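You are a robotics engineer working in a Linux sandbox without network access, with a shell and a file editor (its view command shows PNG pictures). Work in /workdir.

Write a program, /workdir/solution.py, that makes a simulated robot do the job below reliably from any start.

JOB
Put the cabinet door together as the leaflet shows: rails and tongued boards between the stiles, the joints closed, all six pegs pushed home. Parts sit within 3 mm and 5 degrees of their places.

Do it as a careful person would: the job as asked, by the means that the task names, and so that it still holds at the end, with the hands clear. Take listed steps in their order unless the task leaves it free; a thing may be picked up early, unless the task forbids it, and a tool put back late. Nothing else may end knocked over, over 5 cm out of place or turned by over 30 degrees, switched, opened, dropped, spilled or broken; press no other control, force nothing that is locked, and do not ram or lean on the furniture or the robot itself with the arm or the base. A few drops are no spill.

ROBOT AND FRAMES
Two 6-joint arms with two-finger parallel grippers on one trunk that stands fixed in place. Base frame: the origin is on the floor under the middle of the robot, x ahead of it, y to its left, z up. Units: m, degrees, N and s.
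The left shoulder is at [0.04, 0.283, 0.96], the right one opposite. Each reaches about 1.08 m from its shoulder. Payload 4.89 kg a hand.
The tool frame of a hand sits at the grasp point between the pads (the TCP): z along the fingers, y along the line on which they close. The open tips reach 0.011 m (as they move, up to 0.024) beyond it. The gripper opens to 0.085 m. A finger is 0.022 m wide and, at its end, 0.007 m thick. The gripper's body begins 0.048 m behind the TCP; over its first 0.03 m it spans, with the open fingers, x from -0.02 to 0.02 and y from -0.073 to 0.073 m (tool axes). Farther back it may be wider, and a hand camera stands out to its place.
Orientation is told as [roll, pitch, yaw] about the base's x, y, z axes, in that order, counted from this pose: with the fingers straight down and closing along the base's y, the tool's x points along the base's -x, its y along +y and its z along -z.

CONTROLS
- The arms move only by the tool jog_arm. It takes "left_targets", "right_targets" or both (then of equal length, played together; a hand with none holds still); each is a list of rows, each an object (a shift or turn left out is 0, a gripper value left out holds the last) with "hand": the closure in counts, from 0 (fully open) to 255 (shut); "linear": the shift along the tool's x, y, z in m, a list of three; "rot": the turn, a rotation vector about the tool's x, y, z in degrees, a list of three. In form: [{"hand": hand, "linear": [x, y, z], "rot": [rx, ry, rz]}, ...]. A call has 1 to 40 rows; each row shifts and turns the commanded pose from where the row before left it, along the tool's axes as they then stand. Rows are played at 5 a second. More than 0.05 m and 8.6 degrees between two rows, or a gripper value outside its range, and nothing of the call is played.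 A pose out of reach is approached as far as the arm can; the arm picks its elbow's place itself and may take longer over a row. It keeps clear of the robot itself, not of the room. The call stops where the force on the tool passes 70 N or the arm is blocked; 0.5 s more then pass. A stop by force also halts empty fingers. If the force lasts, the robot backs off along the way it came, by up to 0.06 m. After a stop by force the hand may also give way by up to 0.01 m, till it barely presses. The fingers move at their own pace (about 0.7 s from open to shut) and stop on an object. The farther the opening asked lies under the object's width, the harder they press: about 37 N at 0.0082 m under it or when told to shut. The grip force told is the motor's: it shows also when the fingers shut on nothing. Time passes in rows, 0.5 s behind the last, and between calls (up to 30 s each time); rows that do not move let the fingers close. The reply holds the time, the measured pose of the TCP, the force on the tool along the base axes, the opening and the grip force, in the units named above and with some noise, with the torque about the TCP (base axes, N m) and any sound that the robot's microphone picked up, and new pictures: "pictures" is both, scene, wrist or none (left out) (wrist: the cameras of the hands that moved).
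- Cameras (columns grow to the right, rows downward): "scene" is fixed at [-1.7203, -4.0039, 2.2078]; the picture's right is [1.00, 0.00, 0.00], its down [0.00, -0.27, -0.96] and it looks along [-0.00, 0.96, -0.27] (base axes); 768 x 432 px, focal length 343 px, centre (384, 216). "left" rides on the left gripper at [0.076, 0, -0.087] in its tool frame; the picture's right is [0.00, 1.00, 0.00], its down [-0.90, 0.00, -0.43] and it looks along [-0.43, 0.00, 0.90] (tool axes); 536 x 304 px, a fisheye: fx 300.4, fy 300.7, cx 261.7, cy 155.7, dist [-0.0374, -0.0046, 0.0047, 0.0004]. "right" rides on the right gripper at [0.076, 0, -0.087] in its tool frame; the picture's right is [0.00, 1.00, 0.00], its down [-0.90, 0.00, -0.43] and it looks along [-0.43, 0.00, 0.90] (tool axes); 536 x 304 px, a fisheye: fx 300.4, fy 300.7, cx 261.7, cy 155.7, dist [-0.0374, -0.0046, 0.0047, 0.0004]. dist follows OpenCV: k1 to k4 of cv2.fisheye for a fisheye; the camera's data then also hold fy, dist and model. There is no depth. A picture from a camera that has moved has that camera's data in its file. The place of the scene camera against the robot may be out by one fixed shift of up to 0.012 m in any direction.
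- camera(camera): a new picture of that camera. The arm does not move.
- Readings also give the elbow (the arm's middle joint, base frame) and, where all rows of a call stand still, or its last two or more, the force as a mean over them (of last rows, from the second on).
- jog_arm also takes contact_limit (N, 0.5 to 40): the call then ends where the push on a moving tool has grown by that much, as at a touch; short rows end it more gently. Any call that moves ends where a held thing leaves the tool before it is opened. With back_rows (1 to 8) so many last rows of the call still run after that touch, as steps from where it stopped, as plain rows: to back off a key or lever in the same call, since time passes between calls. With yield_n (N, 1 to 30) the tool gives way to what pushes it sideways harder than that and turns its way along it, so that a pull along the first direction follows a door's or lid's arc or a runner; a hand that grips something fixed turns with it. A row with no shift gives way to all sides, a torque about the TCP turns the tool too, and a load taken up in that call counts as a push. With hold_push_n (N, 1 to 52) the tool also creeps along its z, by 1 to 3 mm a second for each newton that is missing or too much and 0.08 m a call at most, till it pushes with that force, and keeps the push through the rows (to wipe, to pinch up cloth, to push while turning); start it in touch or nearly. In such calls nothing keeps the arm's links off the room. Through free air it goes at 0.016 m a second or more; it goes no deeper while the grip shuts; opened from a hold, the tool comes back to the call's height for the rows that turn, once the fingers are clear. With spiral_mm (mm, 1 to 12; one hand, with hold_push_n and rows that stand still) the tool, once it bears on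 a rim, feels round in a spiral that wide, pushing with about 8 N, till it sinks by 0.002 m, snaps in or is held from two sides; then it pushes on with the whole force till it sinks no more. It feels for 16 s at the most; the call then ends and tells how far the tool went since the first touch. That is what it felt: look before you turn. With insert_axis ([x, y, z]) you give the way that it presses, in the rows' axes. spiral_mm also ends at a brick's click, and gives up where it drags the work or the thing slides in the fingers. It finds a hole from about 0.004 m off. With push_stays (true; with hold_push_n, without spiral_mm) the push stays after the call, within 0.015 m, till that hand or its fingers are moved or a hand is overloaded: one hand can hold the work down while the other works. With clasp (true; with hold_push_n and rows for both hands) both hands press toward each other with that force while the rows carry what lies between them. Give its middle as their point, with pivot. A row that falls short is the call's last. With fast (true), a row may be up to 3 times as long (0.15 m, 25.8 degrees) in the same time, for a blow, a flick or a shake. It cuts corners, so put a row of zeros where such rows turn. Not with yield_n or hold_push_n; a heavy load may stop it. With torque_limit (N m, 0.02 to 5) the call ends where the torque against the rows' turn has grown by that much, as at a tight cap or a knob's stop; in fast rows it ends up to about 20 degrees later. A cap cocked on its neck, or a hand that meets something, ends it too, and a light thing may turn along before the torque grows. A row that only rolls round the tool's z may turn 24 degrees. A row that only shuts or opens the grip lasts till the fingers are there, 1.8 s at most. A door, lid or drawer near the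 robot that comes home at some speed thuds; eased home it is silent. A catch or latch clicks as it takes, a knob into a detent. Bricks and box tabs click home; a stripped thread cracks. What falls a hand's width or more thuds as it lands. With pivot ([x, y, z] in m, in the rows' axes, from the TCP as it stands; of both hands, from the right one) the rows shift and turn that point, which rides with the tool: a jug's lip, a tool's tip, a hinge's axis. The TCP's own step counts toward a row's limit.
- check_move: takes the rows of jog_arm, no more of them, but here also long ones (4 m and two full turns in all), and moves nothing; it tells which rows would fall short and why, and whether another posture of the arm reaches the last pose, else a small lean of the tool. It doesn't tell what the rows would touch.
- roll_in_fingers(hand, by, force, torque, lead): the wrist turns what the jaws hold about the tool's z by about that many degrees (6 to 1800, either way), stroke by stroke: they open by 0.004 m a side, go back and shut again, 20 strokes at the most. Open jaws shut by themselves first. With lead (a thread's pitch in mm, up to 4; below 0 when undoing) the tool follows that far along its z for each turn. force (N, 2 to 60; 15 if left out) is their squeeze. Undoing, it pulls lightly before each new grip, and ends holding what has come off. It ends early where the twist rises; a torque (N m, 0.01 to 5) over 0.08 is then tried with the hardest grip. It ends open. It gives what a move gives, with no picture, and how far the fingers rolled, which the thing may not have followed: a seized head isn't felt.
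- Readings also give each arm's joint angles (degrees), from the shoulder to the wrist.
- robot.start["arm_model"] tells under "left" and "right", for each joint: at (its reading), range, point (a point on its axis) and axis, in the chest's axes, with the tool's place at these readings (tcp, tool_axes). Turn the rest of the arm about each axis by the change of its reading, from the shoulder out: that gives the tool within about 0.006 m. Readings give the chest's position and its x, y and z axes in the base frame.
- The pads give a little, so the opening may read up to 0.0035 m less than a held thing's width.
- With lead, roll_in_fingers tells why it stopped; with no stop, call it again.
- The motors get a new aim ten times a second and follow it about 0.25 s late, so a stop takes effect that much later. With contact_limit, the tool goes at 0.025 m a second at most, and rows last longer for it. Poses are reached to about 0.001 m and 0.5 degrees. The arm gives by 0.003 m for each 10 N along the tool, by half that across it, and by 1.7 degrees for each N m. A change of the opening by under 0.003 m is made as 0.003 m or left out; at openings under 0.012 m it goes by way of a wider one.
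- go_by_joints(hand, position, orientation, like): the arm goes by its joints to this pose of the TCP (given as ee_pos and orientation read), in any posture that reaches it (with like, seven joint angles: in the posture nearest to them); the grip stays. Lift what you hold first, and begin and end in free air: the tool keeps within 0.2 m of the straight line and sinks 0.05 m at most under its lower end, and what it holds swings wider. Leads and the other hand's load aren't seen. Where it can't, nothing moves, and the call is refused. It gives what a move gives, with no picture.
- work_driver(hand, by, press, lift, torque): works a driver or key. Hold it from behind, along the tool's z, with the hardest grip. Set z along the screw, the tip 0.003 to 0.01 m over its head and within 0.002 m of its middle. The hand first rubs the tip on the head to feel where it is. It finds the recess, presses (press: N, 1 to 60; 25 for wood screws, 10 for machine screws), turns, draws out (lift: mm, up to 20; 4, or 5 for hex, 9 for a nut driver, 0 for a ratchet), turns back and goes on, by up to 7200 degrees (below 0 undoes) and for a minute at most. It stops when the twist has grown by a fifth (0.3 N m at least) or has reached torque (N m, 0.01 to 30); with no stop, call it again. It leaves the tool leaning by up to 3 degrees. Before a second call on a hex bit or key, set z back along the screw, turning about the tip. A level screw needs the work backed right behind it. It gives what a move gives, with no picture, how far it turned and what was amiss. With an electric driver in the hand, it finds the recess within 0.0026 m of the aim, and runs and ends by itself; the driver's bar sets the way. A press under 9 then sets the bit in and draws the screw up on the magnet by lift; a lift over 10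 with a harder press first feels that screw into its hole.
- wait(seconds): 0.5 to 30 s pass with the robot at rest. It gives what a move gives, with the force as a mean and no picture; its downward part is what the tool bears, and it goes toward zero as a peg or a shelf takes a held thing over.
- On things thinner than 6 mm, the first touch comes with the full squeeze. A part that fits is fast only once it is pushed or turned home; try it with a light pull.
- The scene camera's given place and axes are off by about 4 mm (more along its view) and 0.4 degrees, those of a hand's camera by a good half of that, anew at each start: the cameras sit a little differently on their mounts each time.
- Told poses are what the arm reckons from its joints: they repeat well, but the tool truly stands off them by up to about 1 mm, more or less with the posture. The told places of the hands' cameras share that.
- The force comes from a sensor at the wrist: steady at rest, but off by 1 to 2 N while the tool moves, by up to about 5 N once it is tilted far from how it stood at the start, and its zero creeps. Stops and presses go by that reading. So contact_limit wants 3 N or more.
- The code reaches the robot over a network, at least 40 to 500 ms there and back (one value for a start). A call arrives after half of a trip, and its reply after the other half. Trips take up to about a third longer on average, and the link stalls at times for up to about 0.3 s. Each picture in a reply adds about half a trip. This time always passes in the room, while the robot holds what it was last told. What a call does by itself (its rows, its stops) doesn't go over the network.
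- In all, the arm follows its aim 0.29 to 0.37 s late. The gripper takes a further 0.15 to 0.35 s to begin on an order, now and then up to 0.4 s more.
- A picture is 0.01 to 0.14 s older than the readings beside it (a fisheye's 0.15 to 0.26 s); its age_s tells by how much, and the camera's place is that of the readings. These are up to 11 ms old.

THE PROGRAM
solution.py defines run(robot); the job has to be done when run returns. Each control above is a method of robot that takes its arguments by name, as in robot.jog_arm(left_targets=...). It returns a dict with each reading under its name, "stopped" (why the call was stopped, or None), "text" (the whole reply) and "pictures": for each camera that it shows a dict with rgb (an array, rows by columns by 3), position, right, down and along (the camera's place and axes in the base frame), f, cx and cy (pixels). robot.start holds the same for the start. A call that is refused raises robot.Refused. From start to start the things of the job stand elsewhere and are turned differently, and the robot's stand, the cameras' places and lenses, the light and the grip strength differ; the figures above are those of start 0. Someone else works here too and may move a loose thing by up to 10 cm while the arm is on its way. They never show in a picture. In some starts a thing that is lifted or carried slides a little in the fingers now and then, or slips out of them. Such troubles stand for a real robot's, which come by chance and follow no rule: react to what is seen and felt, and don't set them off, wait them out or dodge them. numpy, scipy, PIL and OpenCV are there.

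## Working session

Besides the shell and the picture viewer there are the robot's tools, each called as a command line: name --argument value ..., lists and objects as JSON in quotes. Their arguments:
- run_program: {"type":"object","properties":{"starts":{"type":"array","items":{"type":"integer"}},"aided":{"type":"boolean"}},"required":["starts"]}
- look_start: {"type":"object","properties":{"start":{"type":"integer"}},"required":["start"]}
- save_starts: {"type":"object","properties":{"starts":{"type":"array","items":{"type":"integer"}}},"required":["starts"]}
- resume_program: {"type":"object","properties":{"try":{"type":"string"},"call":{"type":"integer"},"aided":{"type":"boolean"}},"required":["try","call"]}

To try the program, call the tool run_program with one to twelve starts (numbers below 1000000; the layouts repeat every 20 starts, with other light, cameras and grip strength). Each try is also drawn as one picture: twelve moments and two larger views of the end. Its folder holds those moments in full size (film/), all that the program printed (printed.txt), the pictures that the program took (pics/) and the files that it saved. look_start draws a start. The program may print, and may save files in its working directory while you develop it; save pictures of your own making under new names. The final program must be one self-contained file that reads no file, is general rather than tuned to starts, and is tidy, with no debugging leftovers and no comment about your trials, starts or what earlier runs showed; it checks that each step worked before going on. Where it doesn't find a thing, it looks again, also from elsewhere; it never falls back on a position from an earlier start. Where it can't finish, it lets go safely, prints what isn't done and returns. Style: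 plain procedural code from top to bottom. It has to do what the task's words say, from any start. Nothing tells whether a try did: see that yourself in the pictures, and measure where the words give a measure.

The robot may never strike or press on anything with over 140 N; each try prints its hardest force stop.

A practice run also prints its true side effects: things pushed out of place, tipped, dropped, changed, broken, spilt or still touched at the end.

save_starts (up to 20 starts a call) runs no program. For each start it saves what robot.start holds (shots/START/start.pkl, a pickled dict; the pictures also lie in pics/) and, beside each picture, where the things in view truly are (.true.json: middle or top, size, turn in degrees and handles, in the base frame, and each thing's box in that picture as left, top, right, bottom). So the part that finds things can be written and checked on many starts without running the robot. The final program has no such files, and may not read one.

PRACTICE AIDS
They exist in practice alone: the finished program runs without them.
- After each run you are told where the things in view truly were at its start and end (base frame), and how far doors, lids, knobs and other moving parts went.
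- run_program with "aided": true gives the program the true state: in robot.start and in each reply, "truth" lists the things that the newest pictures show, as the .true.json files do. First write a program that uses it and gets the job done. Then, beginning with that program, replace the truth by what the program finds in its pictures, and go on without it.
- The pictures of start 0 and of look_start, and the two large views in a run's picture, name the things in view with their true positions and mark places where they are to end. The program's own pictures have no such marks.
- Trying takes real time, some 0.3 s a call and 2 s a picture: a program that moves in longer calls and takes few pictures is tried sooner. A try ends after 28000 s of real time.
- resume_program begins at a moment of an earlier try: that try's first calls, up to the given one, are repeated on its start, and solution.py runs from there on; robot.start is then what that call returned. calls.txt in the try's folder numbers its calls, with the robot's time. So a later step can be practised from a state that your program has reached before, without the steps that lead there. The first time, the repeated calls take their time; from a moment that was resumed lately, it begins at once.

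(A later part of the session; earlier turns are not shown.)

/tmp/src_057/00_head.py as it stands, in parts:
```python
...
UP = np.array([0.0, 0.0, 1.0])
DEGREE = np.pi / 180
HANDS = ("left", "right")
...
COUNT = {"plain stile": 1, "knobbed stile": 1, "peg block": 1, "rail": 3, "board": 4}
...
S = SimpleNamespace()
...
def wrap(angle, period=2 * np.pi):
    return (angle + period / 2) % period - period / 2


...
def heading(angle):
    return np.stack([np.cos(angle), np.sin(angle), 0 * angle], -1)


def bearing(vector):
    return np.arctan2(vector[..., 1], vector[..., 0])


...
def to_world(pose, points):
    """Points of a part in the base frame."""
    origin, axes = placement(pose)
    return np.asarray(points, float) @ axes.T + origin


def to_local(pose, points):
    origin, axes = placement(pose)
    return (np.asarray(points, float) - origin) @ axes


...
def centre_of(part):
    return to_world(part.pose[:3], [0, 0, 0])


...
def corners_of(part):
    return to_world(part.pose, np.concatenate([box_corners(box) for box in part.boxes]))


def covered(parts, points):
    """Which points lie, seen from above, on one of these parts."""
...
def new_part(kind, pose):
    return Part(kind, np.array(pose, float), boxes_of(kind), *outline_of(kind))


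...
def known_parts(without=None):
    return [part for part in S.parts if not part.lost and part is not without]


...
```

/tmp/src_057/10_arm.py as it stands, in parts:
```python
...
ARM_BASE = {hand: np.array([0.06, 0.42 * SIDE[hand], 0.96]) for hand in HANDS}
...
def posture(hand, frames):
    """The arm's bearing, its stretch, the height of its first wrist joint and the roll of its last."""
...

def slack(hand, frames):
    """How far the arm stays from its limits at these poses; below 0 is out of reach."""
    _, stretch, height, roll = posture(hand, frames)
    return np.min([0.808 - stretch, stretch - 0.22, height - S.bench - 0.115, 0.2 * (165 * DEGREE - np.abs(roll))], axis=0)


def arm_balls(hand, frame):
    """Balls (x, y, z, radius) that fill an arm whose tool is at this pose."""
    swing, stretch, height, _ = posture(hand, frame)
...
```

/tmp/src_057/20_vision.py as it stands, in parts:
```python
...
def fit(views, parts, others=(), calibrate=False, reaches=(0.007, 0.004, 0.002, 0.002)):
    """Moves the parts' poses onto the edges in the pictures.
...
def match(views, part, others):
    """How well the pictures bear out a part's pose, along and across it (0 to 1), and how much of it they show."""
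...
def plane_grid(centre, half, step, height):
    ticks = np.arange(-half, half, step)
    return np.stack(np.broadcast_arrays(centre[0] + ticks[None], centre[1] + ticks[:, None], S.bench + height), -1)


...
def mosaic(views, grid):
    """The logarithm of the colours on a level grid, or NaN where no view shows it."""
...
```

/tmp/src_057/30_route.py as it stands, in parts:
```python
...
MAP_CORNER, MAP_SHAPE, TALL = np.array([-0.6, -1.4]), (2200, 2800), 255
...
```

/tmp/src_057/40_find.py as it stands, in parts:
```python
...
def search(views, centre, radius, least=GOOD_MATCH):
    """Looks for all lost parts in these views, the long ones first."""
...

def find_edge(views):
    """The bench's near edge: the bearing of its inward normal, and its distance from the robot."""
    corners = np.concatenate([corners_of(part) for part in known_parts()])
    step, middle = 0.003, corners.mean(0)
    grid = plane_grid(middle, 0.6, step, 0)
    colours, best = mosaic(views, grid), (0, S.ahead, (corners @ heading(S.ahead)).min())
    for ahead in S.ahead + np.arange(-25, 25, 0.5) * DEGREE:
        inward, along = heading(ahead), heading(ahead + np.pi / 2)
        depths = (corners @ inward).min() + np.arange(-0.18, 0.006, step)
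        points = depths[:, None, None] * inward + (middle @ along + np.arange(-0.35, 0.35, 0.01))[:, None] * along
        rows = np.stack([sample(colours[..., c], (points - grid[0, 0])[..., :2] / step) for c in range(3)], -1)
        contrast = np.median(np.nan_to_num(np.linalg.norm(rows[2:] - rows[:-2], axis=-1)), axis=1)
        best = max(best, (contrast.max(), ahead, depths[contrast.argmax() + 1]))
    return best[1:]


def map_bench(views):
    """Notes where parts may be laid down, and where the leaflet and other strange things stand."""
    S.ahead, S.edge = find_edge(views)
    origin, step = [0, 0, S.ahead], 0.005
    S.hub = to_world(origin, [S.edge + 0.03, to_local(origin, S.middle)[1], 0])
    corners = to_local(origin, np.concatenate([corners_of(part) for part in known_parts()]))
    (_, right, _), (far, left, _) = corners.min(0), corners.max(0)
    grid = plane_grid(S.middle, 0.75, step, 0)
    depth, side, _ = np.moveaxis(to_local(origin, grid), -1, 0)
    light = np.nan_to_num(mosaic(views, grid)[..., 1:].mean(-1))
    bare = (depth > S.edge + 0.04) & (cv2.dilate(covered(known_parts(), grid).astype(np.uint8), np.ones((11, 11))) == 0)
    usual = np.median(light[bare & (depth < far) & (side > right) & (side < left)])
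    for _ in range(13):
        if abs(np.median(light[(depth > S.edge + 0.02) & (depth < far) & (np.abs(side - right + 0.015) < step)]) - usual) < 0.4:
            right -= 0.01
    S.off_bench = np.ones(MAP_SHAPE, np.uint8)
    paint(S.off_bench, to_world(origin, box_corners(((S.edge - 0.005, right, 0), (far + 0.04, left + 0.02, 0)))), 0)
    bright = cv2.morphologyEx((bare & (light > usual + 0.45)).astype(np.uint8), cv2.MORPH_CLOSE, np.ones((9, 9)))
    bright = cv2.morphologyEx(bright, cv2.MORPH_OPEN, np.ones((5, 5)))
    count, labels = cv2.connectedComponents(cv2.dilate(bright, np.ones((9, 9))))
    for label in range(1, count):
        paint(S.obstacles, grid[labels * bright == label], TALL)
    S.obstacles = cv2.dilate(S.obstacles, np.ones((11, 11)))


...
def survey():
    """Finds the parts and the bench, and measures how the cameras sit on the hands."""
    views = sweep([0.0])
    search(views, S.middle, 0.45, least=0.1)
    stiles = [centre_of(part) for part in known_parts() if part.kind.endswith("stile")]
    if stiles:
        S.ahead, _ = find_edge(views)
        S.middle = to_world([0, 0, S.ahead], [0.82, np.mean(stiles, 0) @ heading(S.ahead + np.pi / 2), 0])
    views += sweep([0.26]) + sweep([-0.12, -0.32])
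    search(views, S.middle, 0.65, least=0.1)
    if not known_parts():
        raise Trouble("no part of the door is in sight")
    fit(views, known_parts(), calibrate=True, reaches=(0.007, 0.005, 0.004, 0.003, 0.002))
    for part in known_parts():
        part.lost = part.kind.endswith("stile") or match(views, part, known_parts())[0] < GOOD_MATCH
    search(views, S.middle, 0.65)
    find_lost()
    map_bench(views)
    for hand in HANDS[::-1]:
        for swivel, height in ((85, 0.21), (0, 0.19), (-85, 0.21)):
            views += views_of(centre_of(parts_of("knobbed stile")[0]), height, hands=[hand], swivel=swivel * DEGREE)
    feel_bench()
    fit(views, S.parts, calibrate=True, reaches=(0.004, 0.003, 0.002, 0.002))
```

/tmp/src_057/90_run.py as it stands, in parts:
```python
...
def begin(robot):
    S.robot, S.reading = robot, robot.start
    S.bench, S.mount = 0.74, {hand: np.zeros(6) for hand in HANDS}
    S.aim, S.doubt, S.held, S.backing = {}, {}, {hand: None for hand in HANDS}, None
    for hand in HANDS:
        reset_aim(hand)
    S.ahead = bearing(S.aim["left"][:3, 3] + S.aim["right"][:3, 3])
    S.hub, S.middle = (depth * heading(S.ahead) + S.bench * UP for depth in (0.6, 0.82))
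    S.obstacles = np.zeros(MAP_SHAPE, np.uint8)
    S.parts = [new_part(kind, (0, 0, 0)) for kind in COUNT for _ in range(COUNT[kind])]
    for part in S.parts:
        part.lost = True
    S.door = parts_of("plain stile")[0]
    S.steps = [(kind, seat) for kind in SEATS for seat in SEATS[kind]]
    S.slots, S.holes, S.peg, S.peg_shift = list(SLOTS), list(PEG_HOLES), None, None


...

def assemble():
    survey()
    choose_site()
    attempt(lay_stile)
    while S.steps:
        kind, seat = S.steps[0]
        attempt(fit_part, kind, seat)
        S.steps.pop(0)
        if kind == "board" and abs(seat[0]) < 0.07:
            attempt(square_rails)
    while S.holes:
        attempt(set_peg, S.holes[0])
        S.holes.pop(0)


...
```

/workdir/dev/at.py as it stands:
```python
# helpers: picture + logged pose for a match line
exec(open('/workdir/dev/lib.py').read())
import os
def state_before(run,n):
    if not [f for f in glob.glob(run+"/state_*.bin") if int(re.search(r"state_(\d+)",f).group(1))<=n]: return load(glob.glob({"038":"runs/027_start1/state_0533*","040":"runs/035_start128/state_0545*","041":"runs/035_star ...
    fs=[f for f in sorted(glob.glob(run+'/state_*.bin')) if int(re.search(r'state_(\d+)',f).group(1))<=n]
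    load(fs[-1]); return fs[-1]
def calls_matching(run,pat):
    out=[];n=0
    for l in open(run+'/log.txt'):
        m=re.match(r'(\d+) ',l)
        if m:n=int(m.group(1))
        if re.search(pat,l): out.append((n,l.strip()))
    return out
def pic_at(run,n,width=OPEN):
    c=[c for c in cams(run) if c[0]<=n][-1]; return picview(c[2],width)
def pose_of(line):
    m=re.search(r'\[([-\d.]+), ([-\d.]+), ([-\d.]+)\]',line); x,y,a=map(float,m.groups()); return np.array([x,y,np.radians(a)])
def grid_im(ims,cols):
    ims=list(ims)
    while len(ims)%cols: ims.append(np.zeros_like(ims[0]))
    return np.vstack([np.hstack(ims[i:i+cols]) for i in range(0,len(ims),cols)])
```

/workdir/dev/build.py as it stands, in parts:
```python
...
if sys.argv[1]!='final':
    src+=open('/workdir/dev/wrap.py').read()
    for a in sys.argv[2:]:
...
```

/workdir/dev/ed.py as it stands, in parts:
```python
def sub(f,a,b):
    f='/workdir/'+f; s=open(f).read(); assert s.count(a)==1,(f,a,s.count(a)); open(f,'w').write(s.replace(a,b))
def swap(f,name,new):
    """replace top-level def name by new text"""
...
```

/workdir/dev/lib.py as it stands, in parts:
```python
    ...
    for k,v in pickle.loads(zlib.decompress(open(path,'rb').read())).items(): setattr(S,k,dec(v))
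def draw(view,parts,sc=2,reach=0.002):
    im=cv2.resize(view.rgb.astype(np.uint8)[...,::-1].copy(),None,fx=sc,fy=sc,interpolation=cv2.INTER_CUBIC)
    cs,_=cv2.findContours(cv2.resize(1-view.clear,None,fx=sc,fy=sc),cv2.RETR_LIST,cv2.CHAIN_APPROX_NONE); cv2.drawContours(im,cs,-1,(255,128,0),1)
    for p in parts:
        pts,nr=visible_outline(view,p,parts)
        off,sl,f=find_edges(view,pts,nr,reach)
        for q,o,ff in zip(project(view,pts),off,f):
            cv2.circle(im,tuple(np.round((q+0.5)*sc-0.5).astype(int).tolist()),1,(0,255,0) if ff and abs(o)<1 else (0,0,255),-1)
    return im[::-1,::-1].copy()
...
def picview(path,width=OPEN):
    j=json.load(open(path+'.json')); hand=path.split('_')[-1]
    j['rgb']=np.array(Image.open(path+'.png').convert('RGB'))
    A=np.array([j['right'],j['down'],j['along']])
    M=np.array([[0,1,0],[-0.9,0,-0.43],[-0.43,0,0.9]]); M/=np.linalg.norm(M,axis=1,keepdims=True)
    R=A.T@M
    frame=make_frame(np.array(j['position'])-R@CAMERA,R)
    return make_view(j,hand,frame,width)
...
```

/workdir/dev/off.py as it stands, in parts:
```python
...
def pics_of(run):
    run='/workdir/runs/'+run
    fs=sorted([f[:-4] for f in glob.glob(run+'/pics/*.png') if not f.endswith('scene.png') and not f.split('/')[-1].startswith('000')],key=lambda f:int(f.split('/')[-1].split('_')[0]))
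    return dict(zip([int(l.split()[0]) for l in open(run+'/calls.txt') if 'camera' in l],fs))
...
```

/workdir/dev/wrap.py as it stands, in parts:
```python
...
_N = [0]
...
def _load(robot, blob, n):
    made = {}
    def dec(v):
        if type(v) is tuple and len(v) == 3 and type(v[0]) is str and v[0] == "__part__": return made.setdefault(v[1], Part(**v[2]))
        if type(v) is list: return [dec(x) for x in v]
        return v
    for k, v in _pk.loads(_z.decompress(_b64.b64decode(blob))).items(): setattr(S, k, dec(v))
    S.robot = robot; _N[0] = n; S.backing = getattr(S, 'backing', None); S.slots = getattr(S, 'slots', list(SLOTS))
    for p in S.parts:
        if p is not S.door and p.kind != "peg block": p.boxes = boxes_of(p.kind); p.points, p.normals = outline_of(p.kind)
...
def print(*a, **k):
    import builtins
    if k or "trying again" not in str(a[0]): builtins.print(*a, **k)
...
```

```bash
cd /workdir && cat > /tmp/w3.py <<'E'
exec(open('/workdir/dev/off.py').read())
from multiprocessing import Pool
def one(run):
    P=pics_of(run); S.bench=0.74; S.mount={h:np.zeros(6) for h in HANDS}; S.obstacles=np.zeros(MAP_SHAPE,np.uint8)
    S.parts=[new_part(k,(0,0,0)) for k in COUNT for _ in range(COUNT[k])]
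    for p in S.parts:p.lost=True
    S.door=S.parts[0]; views=[picview(P[c]) for c in list(P)[:8]]
    a=bearing(views[0].axes[0])-np.pi/2; S.ahead=a0=a; S.middle=0.82*heading(a)+S.bench*UP
    search(views[:2],S.middle,0.45,least=0.1)
    keep=S.parts; S.parts=keep[:3]; e0=find_edge(views[:2]); S.parts=keep
    for p in S.parts:p.lost=True
    search(views,S.middle,0.7,least=0.1); fit(views,known_parts(),calibrate=True,reaches=(0.007,0.005,0.004,0.003,0.002))
    for p in known_parts(): p.lost=match(views,p,known_parts())[0]<0.6
    S.ahead,edge=find_edge(views); o=[0,0,S.ahead]
    c=to_local(o,np.concatenate([corners_of(p) for p in known_parts()])); left=c[:,1].max(); mid=np.mean([to_local(o,centre_of(p))[1] for p in S.parts[:2]])
    sides=left+np.arange(0.03,0.4,0.003); g=to_world(o,np.stack(np.broadcast_arrays(edge+np.arange(0.03,0.5,0.01)[None],sides[:,None],0),-1))
    rows=mosaic(views,np.repeat(g,1,1)); k=np.median(np.nan_to_num(np.linalg.norm(rows[3:]-rows[:-3],axis=-1)),axis=1)
    d=np.median(np.nan_to_num((rows[:-3]-rows[3:]).mean(-1)),axis=1)
    end=sides[d.argmax()+1]; d2=d.copy(); d2[max(d.argmax()-6,0):d.argmax()+7]=0
    base=to_local(o,ARM_BASE['left'])[1]
    return run, 'first %.1f'%np.degrees(e0[0]), 'final %.1f'%np.degrees(S.ahead), 'left %.3f mid %.3f end %.3f (norm %.3f) end-mid %.3f end-left %.3f end-base %.3f  c %.2f next %.2f'%(left,mid,end,sides[k.argmax()+1],end-mid,end-left,end-base,d.max(),d2.max())
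runs=sorted(r.split('/')[-1] for r in glob.glob('/workdir/runs/0[45]7_start2*'))
with Pool(2) as p:
    for r in p.imap(one,runs): print(*r,flush=True)
E
python3 /tmp/w3.py
```

```text
047_start200 first -0.4 final 0.1 left 0.376 mid -0.087 end 0.577 (norm 0.577) end-mid 0.665 end-left 0.201 end-base 0.158  c 0.59 next 0.02
047_start201 first 0.0 final 0.0 left 0.454 mid -0.036 end 0.628 (norm 0.628) end-mid 0.664 end-left 0.174 end-base 0.208  c 0.51 next 0.02
047_start202 first 0.0 final 0.0 left 0.382 mid -0.115 end 0.529 (norm 0.529) end-mid 0.644 end-left 0.147 end-base 0.109  c 0.62 next 0.02
047_start203 first -0.3 final 0.2 left 0.430 mid -0.044 end 0.577 (norm 0.577) end-mid 0.621 end-left 0.147 end-base 0.157  c 0.65 next 0.01
047_start204 first 6.0 final -0.0 left 0.406 mid -0.089 end 0.577 (norm 0.577) end-mid 0.666 end-left 0.171 end-base 0.157  c 0.62 next 0.02
047_start205 first -0.0 final -0.0 left 0.409 mid -0.083 end 0.577 (norm 0.577) end-mid 0.660 end-left 0.168 end-base 0.157  c 0.54 next 0.01
047_start206 first -0.2 final -0.2 left 0.481 mid -0.043 end 0.631 (norm 0.631) end-mid 0.674 end-left 0.150 end-base 0.211  c 0.57 next 0.01
047_start207 first -0.2 final -0.2 left 0.341 mid -0.084 end 0.533 (norm 0.533) end-mid 0.617 end-left 0.192 end-base 0.113  c 0.66 next 0.02
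047_start208 first 0.5 final -0.0 left 0.432 mid -0.014 end 0.630 (norm 0.630) end-mid 0.644 end-left 0.198 end-base 0.210  c 0.54 next 0.01
047_start209 first -0.3 final 0.2 left 0.376 mid -0.069 end 0.574 (norm 0.574) end-mid 0.643 end-left 0.198 end-base 0.155  c 0.65 next 0.02
057_start210 first -0.0 final -0.0 left 0.390 mid -0.060 end 0.576 (norm 0.576) end-mid 0.636 end-left 0.186 end-base 0.156  c 0.61 next 0.02
057_start211 first 0.2 final 0.2 left 0.429 mid -0.066 end 0.576 (norm 0.576) end-mid 0.642 end-left 0.147 end-base 0.156  c 0.64 next 0.01
057_start212 first 0.1 final 0.1 left 0.419 mid -0.081 end 0.578 (norm 0.578) end-mid 0.659 end-left 0.159 end-base 0.158  c 0.62 next 0.01
057_start213 first 0.0 final 0.0 left 0.397 mid -0.082 end 0.577 (norm 0.577) end-mid 0.659 end-left 0.180 end-base 0.157  c 0.60 next 0.01
057_start214 first -0.2 final 0.3 left 0.406 mid -0.081 end 0.577 (norm 0.577) end-mid 0.658 end-left 0.171 end-base 0.158  c 0.63 next 0.02
057_start215 first -0.1 final -0.1 left 0.344 mid -0.125 end 0.530 (norm 0.530) end-mid 0.655 end-left 0.186 end-base 0.110  c 0.61 next 0.02
057_start216 first -0.0 final -0.0 left 0.355 mid -0.093 end 0.577 (norm 0.577) end-mid 0.671 end-left 0.222 end-base 0.157  c 0.56 next 0.01
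057_start217 first -0.4 final 0.1 left 0.418 mid -0.042 end 0.577 (norm 0.577) end-mid 0.619 end-left 0.159 end-base 0.157  c 0.59 next 0.01
057_start218 first 44.6 final 45.1 left 0.270 mid -0.177 end 0.477 (norm 0.477) end-mid 0.654 end-left 0.207 end-base 0.223  c 0.57 next 0.01
057_start219 first 0.1 final 0.1 left 0.464 mid -0.047 end 0.626 (norm 0.626) end-mid 0.673 end-left 0.162 end-base 0.206  c 0.48 next 0.01
```

```bash
cd /workdir && cat > /tmp/ed3.py <<'E'
exec(open('/workdir/dev/ed.py').read())
swap('src/10_arm.py','slack','''
def slack(hand, frames):
    """How far the arm stays from its limits and from the wall at these poses; below 0 is out of reach."""
    swing, stretch, height, roll = posture(hand, frames)
    level = np.sqrt(np.maximum(stretch ** 2 - (height - ARM_BASE[hand][2]) ** 2, 0))
    left = ARM_BASE[hand] @ heading(S.ahead + np.pi / 2) + level * np.sin(swing - S.ahead) + 0.06
    return np.min([0.808 - stretch, stretch - 0.22, height - S.bench - 0.115, 0.2 * (165 * DEGREE - np.abs(roll)), S.wall - left], axis=0)
''')
sub('src/40_find.py','''def find_edge(views):
    """The bench's near edge: the bearing of its inward normal, and its distance from the robot."""
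    corners = np.concatenate([corners_of(part) for part in known_parts()])
''','''def find_edge(views, parts):
    """The bench's edge in front of these parts: the bearing of its inward normal, and its distance from the robot."""
    corners = np.concatenate([corners_of(part) for part in parts])
''')
sub('src/40_find.py','''def map_bench(views):
    """Notes where parts may be laid down, and where the leaflet and other strange things stand."""
    S.ahead, S.edge = find_edge(views)
''','''def find_wall(views, left):
    """How far to the left the arms may go: a little beyond the bench's end, if a dark gap to a wall shows there."""
    sides = left + np.arange(0.03, 0.4, 0.003)
    grid = np.stack(np.broadcast_arrays(S.edge + np.arange(0.03, 0.5, 0.01), sides[:, None], 0), -1)
    light = mosaic(views, to_world([0, 0, S.ahead], grid)).mean(-1)
    falls = np.median(np.nan_to_num(light[:-3] - light[3:]), axis=1)
    return sides[falls.argmax() + 1] + 0.045 if falls.max() > 0.2 else np.inf


def map_bench(views):
    """Notes where parts may be laid down, and where the wall, the leaflet and other strange things stand."""
    S.ahead, S.edge = find_edge(views, known_parts())
''')
sub('src/40_find.py','''    grid = plane_grid(S.middle, 0.75, step, 0)
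''','''    S.wall, grid = find_wall(views, left), plane_grid(S.middle, 0.75, step, 0)
''')
sub('src/40_find.py','''    stiles = [centre_of(part) for part in known_parts() if part.kind.endswith("stile")]
    if stiles:
        S.ahead, _ = find_edge(views)
        S.middle = to_world([0, 0, S.ahead], [0.82, np.mean(stiles, 0) @ heading(S.ahead + np.pi / 2), 0])
''','''    stiles = [part for part in known_parts() if part.kind.endswith("stile")]
    if len(stiles) == 2:
        S.ahead, _ = find_edge(views, stiles)
        S.middle = to_world([0, 0, S.ahead], [0.82, sum(map(centre_of, stiles)) @ heading(S.ahead + np.pi / 2) / 2, 0])
''')
sub('src/90_run.py','''    S.obstacles = np.zeros(MAP_SHAPE, np.uint8)
''','''    S.obstacles, S.wall = np.zeros(MAP_SHAPE, np.uint8), np.inf
''')
sub('src/90_run.py','''def assemble():
    survey()
''','''def assemble():
    try:
        survey()
    except Trouble as trouble:
        print(f"{trouble}; looking again")
        survey()
''')
sub('dev/wrap.py','''    S.robot = robot; _N[0] = n;''','''    S.wall = getattr(S, "wall", np.inf); S.robot = robot; _N[0] = n;''')
sub('dev/lib.py','''def draw(view''','''S.wall=np.inf
def draw(view''')
E
python3 /tmp/ed3.py; grep -n "find_edge(" src/*.py dev/*.py | cut -c1-140; grep -n "def _resume" -A12 dev/wrap.py | cut -c1-250
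cat > /tmp/w4.py <<'E'
exec(open('/workdir/dev/off.py').read())
from multiprocessing import Pool
def one(run):
    P=pics_of(run); S.bench=0.74; S.mount={h:np.zeros(6) for h in HANDS}; S.obstacles=np.zeros(MAP_SHAPE,np.uint8)
    S.parts=[new_part(k,(0,0,0)) for k in COUNT for _ in range(COUNT[k])]
    for p in S.parts:p.lost=True
    S.door=S.parts[0]; views=[picview(P[c]) for c in list(P)[:2]]
    a=bearing(views[0].axes[0])-np.pi/2; S.ahead=a0=a; S.middle=0.82*heading(a)+S.bench*UP
    search(views[:2],S.middle,0.45,least=0.1)
    st=[p for p in known_parts() if p.kind.endswith('stile')]
    e0=find_edge(views[:2],st)
    return run, '%.1f first %.1f %.3f'%(np.degrees(a0),np.degrees(e0[0]),e0[1]),[round(float(match(views,p,known_parts())[0]),2) for p in st]
runs=sorted(r.split('/')[-1] for r in glob.glob('/workdir/runs/0[345]*_start[12]??') if open(r+'/calls.txt').readline().startswith('1 ') and len(glob.glob(r+'/pics/*.png'))>100 and 'resum' not in open(r+'/calls.txt').read())
with Pool(2) as p:
    for r in p.imap(one,runs): print(*r,flush=True)
E
python3 /tmp/w4.py
```

```text
src/40_find.py:114:def find_edge(views, parts):
src/40_find.py:141:    S.ahead, S.edge = find_edge(views, known_parts())
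src/40_find.py:195:        S.ahead, _ = find_edge(views, stiles)
134:def _resume():
135-    _b, _s, _c = begin, survey, choose_site
136-    def b(robot): _load(robot, _BLOB, _AT); S.holes = getattr(S, "holes", list(PEG_HOLES)); S.peg_shift = getattr(S, "peg_shift", None); S.peg = getattr(S, "peg", None); _SAVED[0] = _AT; S.aim or (setattr(S, "reading", robot.start), [reset_aim(h)
137-    globals().update(begin=b, survey=lambda: None, choose_site=lambda: None)
138-    if len(_pk.loads(_z.decompress(_b64.b64decode(_BLOB)))["steps"]) < 8: globals().update(lay_stile=lambda: None)
139-_lp0 = likely_pegs
140-def likely_pegs(views, centre, radius):
141-    o = _lp0(views, centre, radius); out = o[0]
142-    _log("     PEG", radius, "%.2f" % out[0], out[1].round(3), [(t["centre"], t["tilt"]) for t in _TRUTH if t["name"] == "door peg" and np.linalg.norm(out[1][:3] - t["centre"]) < 0.02], "next %.2f" % max([l for l, p in o if np.linalg.norm((p - ou
143-    return o
144-_pi0 = pinch
145-def pinch(plan):
146-    _log("     PEG plan", S.peg.kind, plan.hand, tool_numbers(plan.hand, part_frame(S.peg.pose) @ plan.grasp)[3:] // DEGREE, "->", tool_numbers(plan.hand, part_frame(plan.goal) @ plan.grasp)[3:] // DEGREE, plan.goal[:2])
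030_start103 6.0 first 0.5 0.619 [0.89, 1.0]
030_start104 3.4 first -0.1 0.617 [0.99, 1.0]
030_start106 4.0 first -0.0 0.615 [0.98, 1.0]
030_start107 2.1 first 0.1 0.612 [0.89, 0.64]
030_start110 2.2 first 0.2 0.612 [1.0, 1.0]
030_start111 3.9 first -0.1 0.617 [0.66, 0.93]
033_start100 4.5 first 0.0 0.613 [1.0, 1.0]
033_start102 0.3 first -1.7 0.684 [0.96, 0.91]
033_start107 1.8 first -0.2 0.613 [0.79, 0.65]
033_start113 1.5 first -0.0 0.613 [0.62, 0.51]
033_start114 7.2 first 0.2 0.612 [0.88, 0.96]
033_start115 2.9 first -0.1 0.661 [0.68, 0.49]
033_start116 5.4 first -0.1 0.612 [0.65, 0.86]
033_start117 5.7 first 0.2 0.662 [0.94, 0.93]
033_start118 25.5 first 44.5 0.614 [0.89, 0.92]
035_start117 5.7 first 0.2 0.662 [0.9, 0.93]
035_start128 4.8 first -5.2 0.783 [0.91, 0.55]
040_start128 -0.1 first 3.4 0.700 [0.3, 0.62]
041_start128 -0.1 first 4.4 0.700 [0.32, 0.62]
042_start128 4.7 first -5.3 0.783 [0.92, 0.6]
043_start117 5.7 first 0.2 0.662 [0.9, 0.93]
043_start128 4.8 first -5.2 0.783 [0.92, 0.58]
044_start100 4.5 first 0.0 0.613 [1.0, 1.0]
044_start104 3.4 first -0.1 0.617 [0.99, 1.0]
044_start107 2.1 first 0.1 0.611 [0.79, 0.69]
044_start109 -0.1 first -10.6 0.680 [0.84, 0.92]
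044_start111 3.9 first -0.1 0.617 [0.69, 0.93]
046_start102 0.3 first -1.7 0.684 [0.95, 0.91]
046_start105 3.6 first 0.1 0.612 [0.72, 0.73]
046_start110 2.5 first 0.5 0.612 [0.9, 1.0]
046_start111 3.9 first -0.1 0.617 [0.66, 0.93]
046_start116 5.4 first -0.1 0.611 [0.59, 0.82]
046_start119 6.8 first -0.2 0.613 [0.98, 0.97]
047_start200 1.1 first 0.1 0.610 [0.99, 0.93]
047_start201 10.5 first 0.0 0.613 [0.52, 0.53]
047_start202 0.0 first -1.5 0.681 [0.47, 0.46]
047_start203 0.7 first -0.3 0.614 [1.0, 1.0]
047_start204 -0.5 first 6.0 0.693 [0.78, 1.0]
047_start206 3.3 first -0.2 0.613 [0.94, 1.0]
047_start208 5.5 first -4.5 0.786 [0.5, 0.26]
047_start209 6.7 first -0.3 0.612 [0.96, 0.46]
057_start211 10.7 first 0.2 0.614 [1.0, 1.0]
057_start212 6.6 first 0.1 0.612 [1.0, 1.0]
057_start214 5.3 first -0.2 0.611 [0.95, 1.0]
057_start216 5.0 first 0.5 0.613 [0.45, 0.46]
057_start217 9.6 first -0.4 0.660 [1.0, 1.0]
057_start218 46.1 first 23.6 0.711 [0.91, 0.99]
057_start219 8.1 first 0.1 0.617 [0.92, 0.91]
```

```bash
cd /workdir && cat > /tmp/w5.py <<'E'
exec(open('/workdir/dev/off.py').read())
ims=[]
for run in ('044_start109','047_start204','057_start218','047_start208'):
    P=pics_of(run); S.bench=0.74; S.mount={h:np.zeros(6) for h in HANDS}; S.obstacles=np.zeros(MAP_SHAPE,np.uint8)
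    S.parts=[new_part(k,(0,0,0)) for k in COUNT for _ in range(COUNT[k])]
    for p in S.parts:p.lost=True
    S.door=S.parts[0]; views=[picview(P[c]) for c in list(P)[:2]]
    a=bearing(views[0].axes[0])-np.pi/2; S.ahead=a0=a; S.middle=0.82*heading(a)+S.bench*UP
    search(views[:2],S.middle,0.45,least=0.1)
    g=plane_grid(S.middle,0.5,0.0025,0)
    im=np.clip((np.exp(np.nan_to_num(mosaic(views,g)))-10)*1.3,0,255).astype(np.uint8)[...,::-1].copy()
    for p in known_parts():
        for q in ((to_world(p.pose,p.points)-g[0,0])[:,:2]/0.0025).astype(int): cv2.circle(im,tuple(q.tolist()),0,(0,0,255) if 'stile' in p.kind else (0,255,0),-1)
    ims.append(im.transpose(1,0,2)[::-1,::-1].copy())
cv2.imwrite('/tmp/w.png',cv2.resize(grid_im(ims,2),None,fx=1.3,fy=1.3))
E
python3 /tmp/w5.py
```

```text
(no output)
```

View /tmp/w.png

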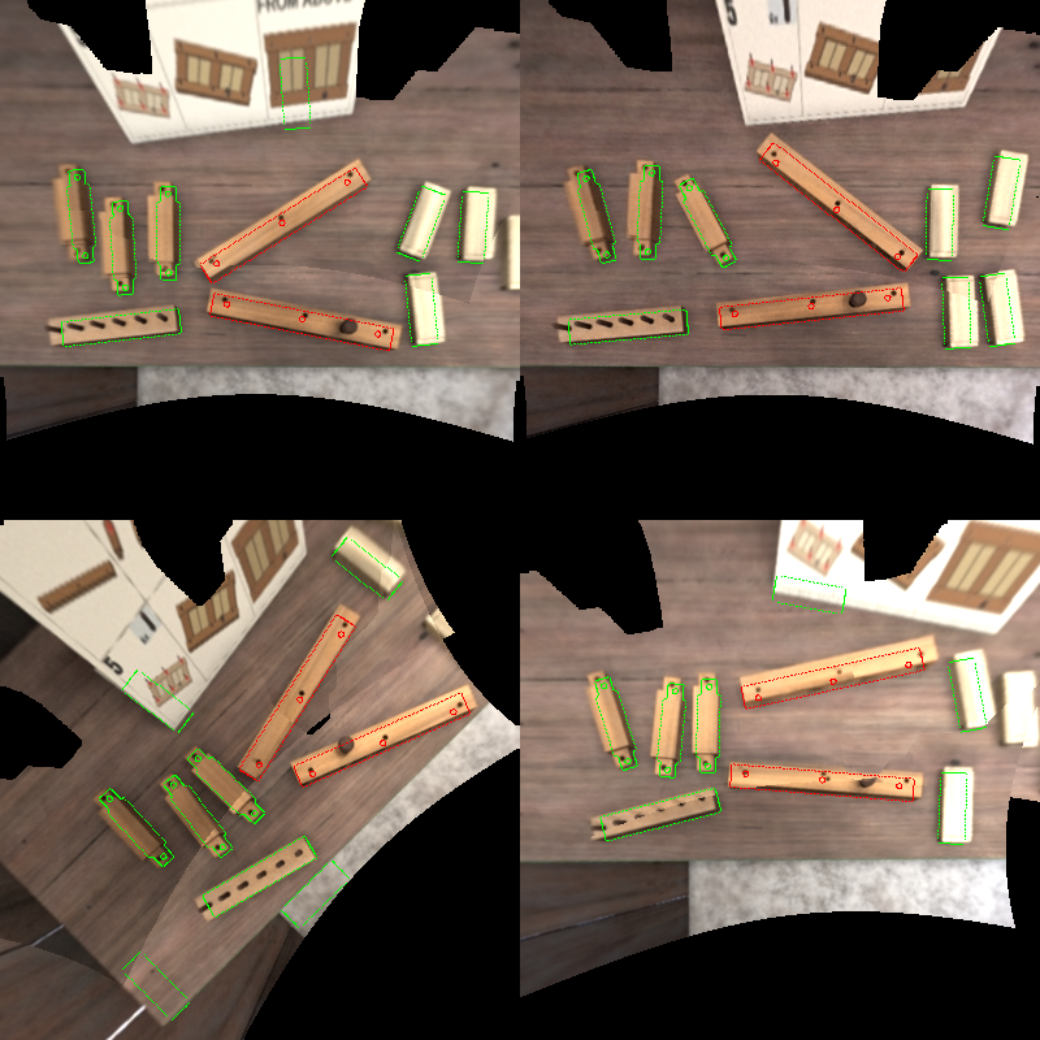

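```bash
cd /workdir && python3 - <<'E'
exec(open('/workdir/dev/ed.py').read())
sub('src/40_find.py','''(corners @ heading(S.ahead)).min())
''','''(corners @ heading(S.ahead)).min())
    colours[cv2.dilate(covered(parts, grid).astype(np.uint8), np.ones((7, 7))) > 0] = np.nan
''')
E
sed -i "s/e0=find_edge(views\[:2\],st)/e0=find_edge(views[:2],st); e1=find_edge([picview(P[c]) for c in list(P)[:8]],[p for p in known_parts() if match(views,p,known_parts())[0]>0.45 or p in st])/; s/\[round(float(match(views,p,known_parts())\[0\]),2) for p in st\]/'final %.1f %.3f'%(np.degrees(e1[0]),e1[1])/; s/ and 'resum' not in open(r+'\/calls.txt').read())/)+['057_start215','047_start207','047_start205','057_start210','057_start213']/" /tmp/w4.py; python3 /tmp/w4.py | awk '{printf "%s | ", $0; if (NR%2==0) print ""}'
```

```text
030_start103 6.0 first 0.5 0.619 final -0.5 0.617 | 030_start104 3.4 first -0.1 0.617 final -0.6 0.613 | 
030_start106 4.0 first -0.0 0.615 final -0.5 0.613 | 030_start107 2.1 first 0.1 0.612 final 0.1 0.615 | 
030_start110 2.2 first 0.2 0.612 final -0.3 0.614 | 030_start111 3.9 first -0.1 0.617 final -0.1 0.617 | 
033_start100 4.5 first 0.0 0.613 final 0.5 0.614 | 033_start102 0.3 first 0.3 0.611 final 0.3 0.614 | 
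033_start107 1.8 first -0.2 0.613 final -0.2 0.614 | 033_start113 1.5 first -0.0 0.613 final -0.5 0.614 | 
033_start114 7.2 first 0.2 0.612 final 0.2 0.611 | 033_start115 2.9 first -0.1 0.661 final -0.6 0.661 | 
033_start116 5.4 first -0.1 0.612 final -0.1 0.610 | 033_start117 5.7 first 0.2 0.662 final 0.2 0.665 | 
033_start118 25.5 first 44.5 0.614 final 44.5 0.614 | 035_start117 5.7 first 0.2 0.662 final 0.2 0.665 | 
035_start128 4.8 first -0.2 0.661 final -0.2 0.661 | 040_start128 -0.1 first 3.4 0.700 final -0.6 0.667 | 
041_start128 -0.1 first 4.4 0.700 final -0.1 0.667 | 042_start128 4.7 first 0.2 0.663 final -0.3 0.661 | 
043_start117 5.7 first 0.2 0.662 final 0.2 0.665 | 043_start128 4.8 first -0.2 0.661 final -0.2 0.661 | 
044_start100 4.5 first 0.0 0.613 final 0.5 0.614 | 044_start104 3.4 first -0.1 0.617 final -0.6 0.613 | 
044_start107 2.1 first 0.1 0.611 final 0.1 0.615 | 044_start109 -0.1 first -0.1 0.612 final -0.1 0.615 | 
044_start111 3.9 first -0.1 0.617 final -0.1 0.617 | 046_start102 0.3 first 0.3 0.611 final 0.3 0.614 | 
046_start105 3.6 first 0.1 0.612 final 0.1 0.614 | 046_start110 2.5 first 0.5 0.612 final -0.5 0.613 | 
046_start111 3.9 first -0.1 0.617 final -0.1 0.617 | 046_start116 5.4 first -0.1 0.611 final 0.9 0.612 | 
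046_start119 6.8 first -0.2 0.613 final 0.3 0.615 | 047_start200 1.1 first 0.1 0.610 final 0.1 0.612 | 
047_start201 10.5 first 0.0 0.613 final 0.5 0.616 | 047_start202 0.0 first 0.0 0.608 final 0.0 0.610 | 
047_start203 0.7 first -0.3 0.614 final 0.2 0.615 | 047_start204 -0.5 first -0.5 0.612 final -0.0 0.613 | 
047_start206 3.3 first -0.2 0.613 final 0.3 0.614 | 047_start208 5.5 first 0.5 0.659 final 0.5 0.663 | 
047_start209 6.7 first -0.3 0.612 final 0.2 0.612 | 057_start211 10.7 first 0.2 0.614 final 0.2 0.614 | 
057_start212 6.6 first 0.1 0.612 final 0.1 0.612 | 057_start214 5.3 first -0.2 0.611 final -0.2 0.612 | 
057_start216 5.0 first 0.5 0.613 final -0.0 0.615 | 057_start217 9.6 first -0.4 0.660 final 0.1 0.664 | 
057_start218 46.1 first 44.6 0.612 final 51.1 0.533 | 057_start219 8.1 first 0.1 0.617 final 0.1 0.616 | 
057_start215 -2.1 first 0.4 0.663 final 0.4 0.663 | 047_start207 5.8 first 0.3 0.615 final 1.3 0.553 | 
047_start205 2.5 first -0.5 0.610 final 1.0 0.616 | 057_start210 6.0 first -0.5 0.610 final 0.5 0.612 | 
057_start213 -1.0 first 0.0 0.611 final 0.0 0.613 | 
```

```bash
cd /workdir && python3 dev/build.py final && wc solution.py && cat dev/build.py && diff -r /tmp/src_057 src
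```

```text
2082 lines
 2082 12639 99703 solution.py
import sys,glob,base64,re
# build.py final | dev [experiment.py] [state.bin]
src=''.join(open(f).read() for f in sorted(glob.glob('/workdir/src/*.py')))
if sys.argv[1]!='final':
    src+=open('/workdir/dev/wrap.py').read()
    for a in sys.argv[2:]:
        if a.endswith('.py'): src+='\n'+open(a).read()
        else: src+=f"\n_BLOB={base64.b64encode(open(a,'rb').read())!r}\n_AT={int(re.search(r'state_([0-9]+)',a).group(1))}\n"
compile(src,'solution.py','exec')
open('/workdir/solution.py','w').write(src)
print(len(src.splitlines()),'lines')
diff -r /tmp/src_057/10_arm.py src/10_arm.py
86,88c86,90
<     """How far the arm stays from its limits at these poses; below 0 is out of reach."""
<     _, stretch, height, roll = posture(hand, frames)
<     return np.min([0.808 - stretch, stretch - 0.22, height - S.bench - 0.115, 0.2 * (165 * DEGREE - np.abs(roll))], axis=0)
---
>     """How far the arm stays from its limits and from the wall at these poses; below 0 is out of reach."""
>     swing, stretch, height, roll = posture(hand, frames)
>     level = np.sqrt(np.maximum(stretch ** 2 - (height - ARM_BASE[hand][2]) ** 2, 0))
>     left = ARM_BASE[hand] @ heading(S.ahead + np.pi / 2) + level * np.sin(swing - S.ahead) + 0.06
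>     return np.min([0.808 - stretch, stretch - 0.22, height - S.bench - 0.115, 0.2 * (165 * DEGREE - np.abs(roll)), S.wall - left], axis=0)
diff -r /tmp/src_057/40_find.py src/40_find.py
114,116c114,116
< def find_edge(views):
<     """The bench's near edge: the bearing of its inward normal, and its distance from the robot."""
<     corners = np.concatenate([corners_of(part) for part in known_parts()])
---
> def find_edge(views, parts):
>     """The bench's edge in front of these parts: the bearing of its inward normal, and its distance from the robot."""
>     corners = np.concatenate([corners_of(part) for part in parts])
119a120
>     colours[cv2.dilate(covered(parts, grid).astype(np.uint8), np.ones((7, 7))) > 0] = np.nan
129a131,139
> def find_wall(views, left):
>     """How far to the left the arms may go: a little beyond the bench's end, if a dark gap to a wall shows there."""
>     sides = left + np.arange(0.03, 0.4, 0.003)
>     grid = np.stack(np.broadcast_arrays(S.edge + np.arange(0.03, 0.5, 0.01), sides[:, None], 0), -1)
>     light = mosaic(views, to_world([0, 0, S.ahead], grid)).mean(-1)
>     falls = np.median(np.nan_to_num(light[:-3] - light[3:]), axis=1)
>     return sides[falls.argmax() + 1] + 0.045 if falls.max() > 0.2 else np.inf
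> 
> 
131,132c141,142
<     """Notes where parts may be laid down, and where the leaflet and other strange things stand."""
<     S.ahead, S.edge = find_edge(views)
---
>     """Notes where parts may be laid down, and where the wall, the leaflet and other strange things stand."""
>     S.ahead, S.edge = find_edge(views, known_parts())
137c147
<     grid = plane_grid(S.middle, 0.75, step, 0)
---
>     S.wall, grid = find_wall(views, left), plane_grid(S.middle, 0.75, step, 0)
184,187c194,197
<     stiles = [centre_of(part) for part in known_parts() if part.kind.endswith("stile")]
<     if stiles:
<         S.ahead, _ = find_edge(views)
<         S.middle = to_world([0, 0, S.ahead], [0.82, np.mean(stiles, 0) @ heading(S.ahead + np.pi / 2), 0])
---
>     stiles = [part for part in known_parts() if part.kind.endswith("stile")]
>     if len(stiles) == 2:
>         S.ahead, _ = find_edge(views, stiles)
>         S.middle = to_world([0, 0, S.ahead], [0.82, sum(map(centre_of, stiles)) @ heading(S.ahead + np.pi / 2) / 2, 0])
diff -r /tmp/src_057/90_run.py src/90_run.py
31c31
<     S.obstacles = np.zeros(MAP_SHAPE, np.uint8)
---
>     S.obstacles, S.wall = np.zeros(MAP_SHAPE, np.uint8), np.inf
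74c74,78
<     survey()
---
>     try:
>         survey()
>     except Trouble as trouble:
>         print(f"{trouble}; looking again")
>         survey()
```

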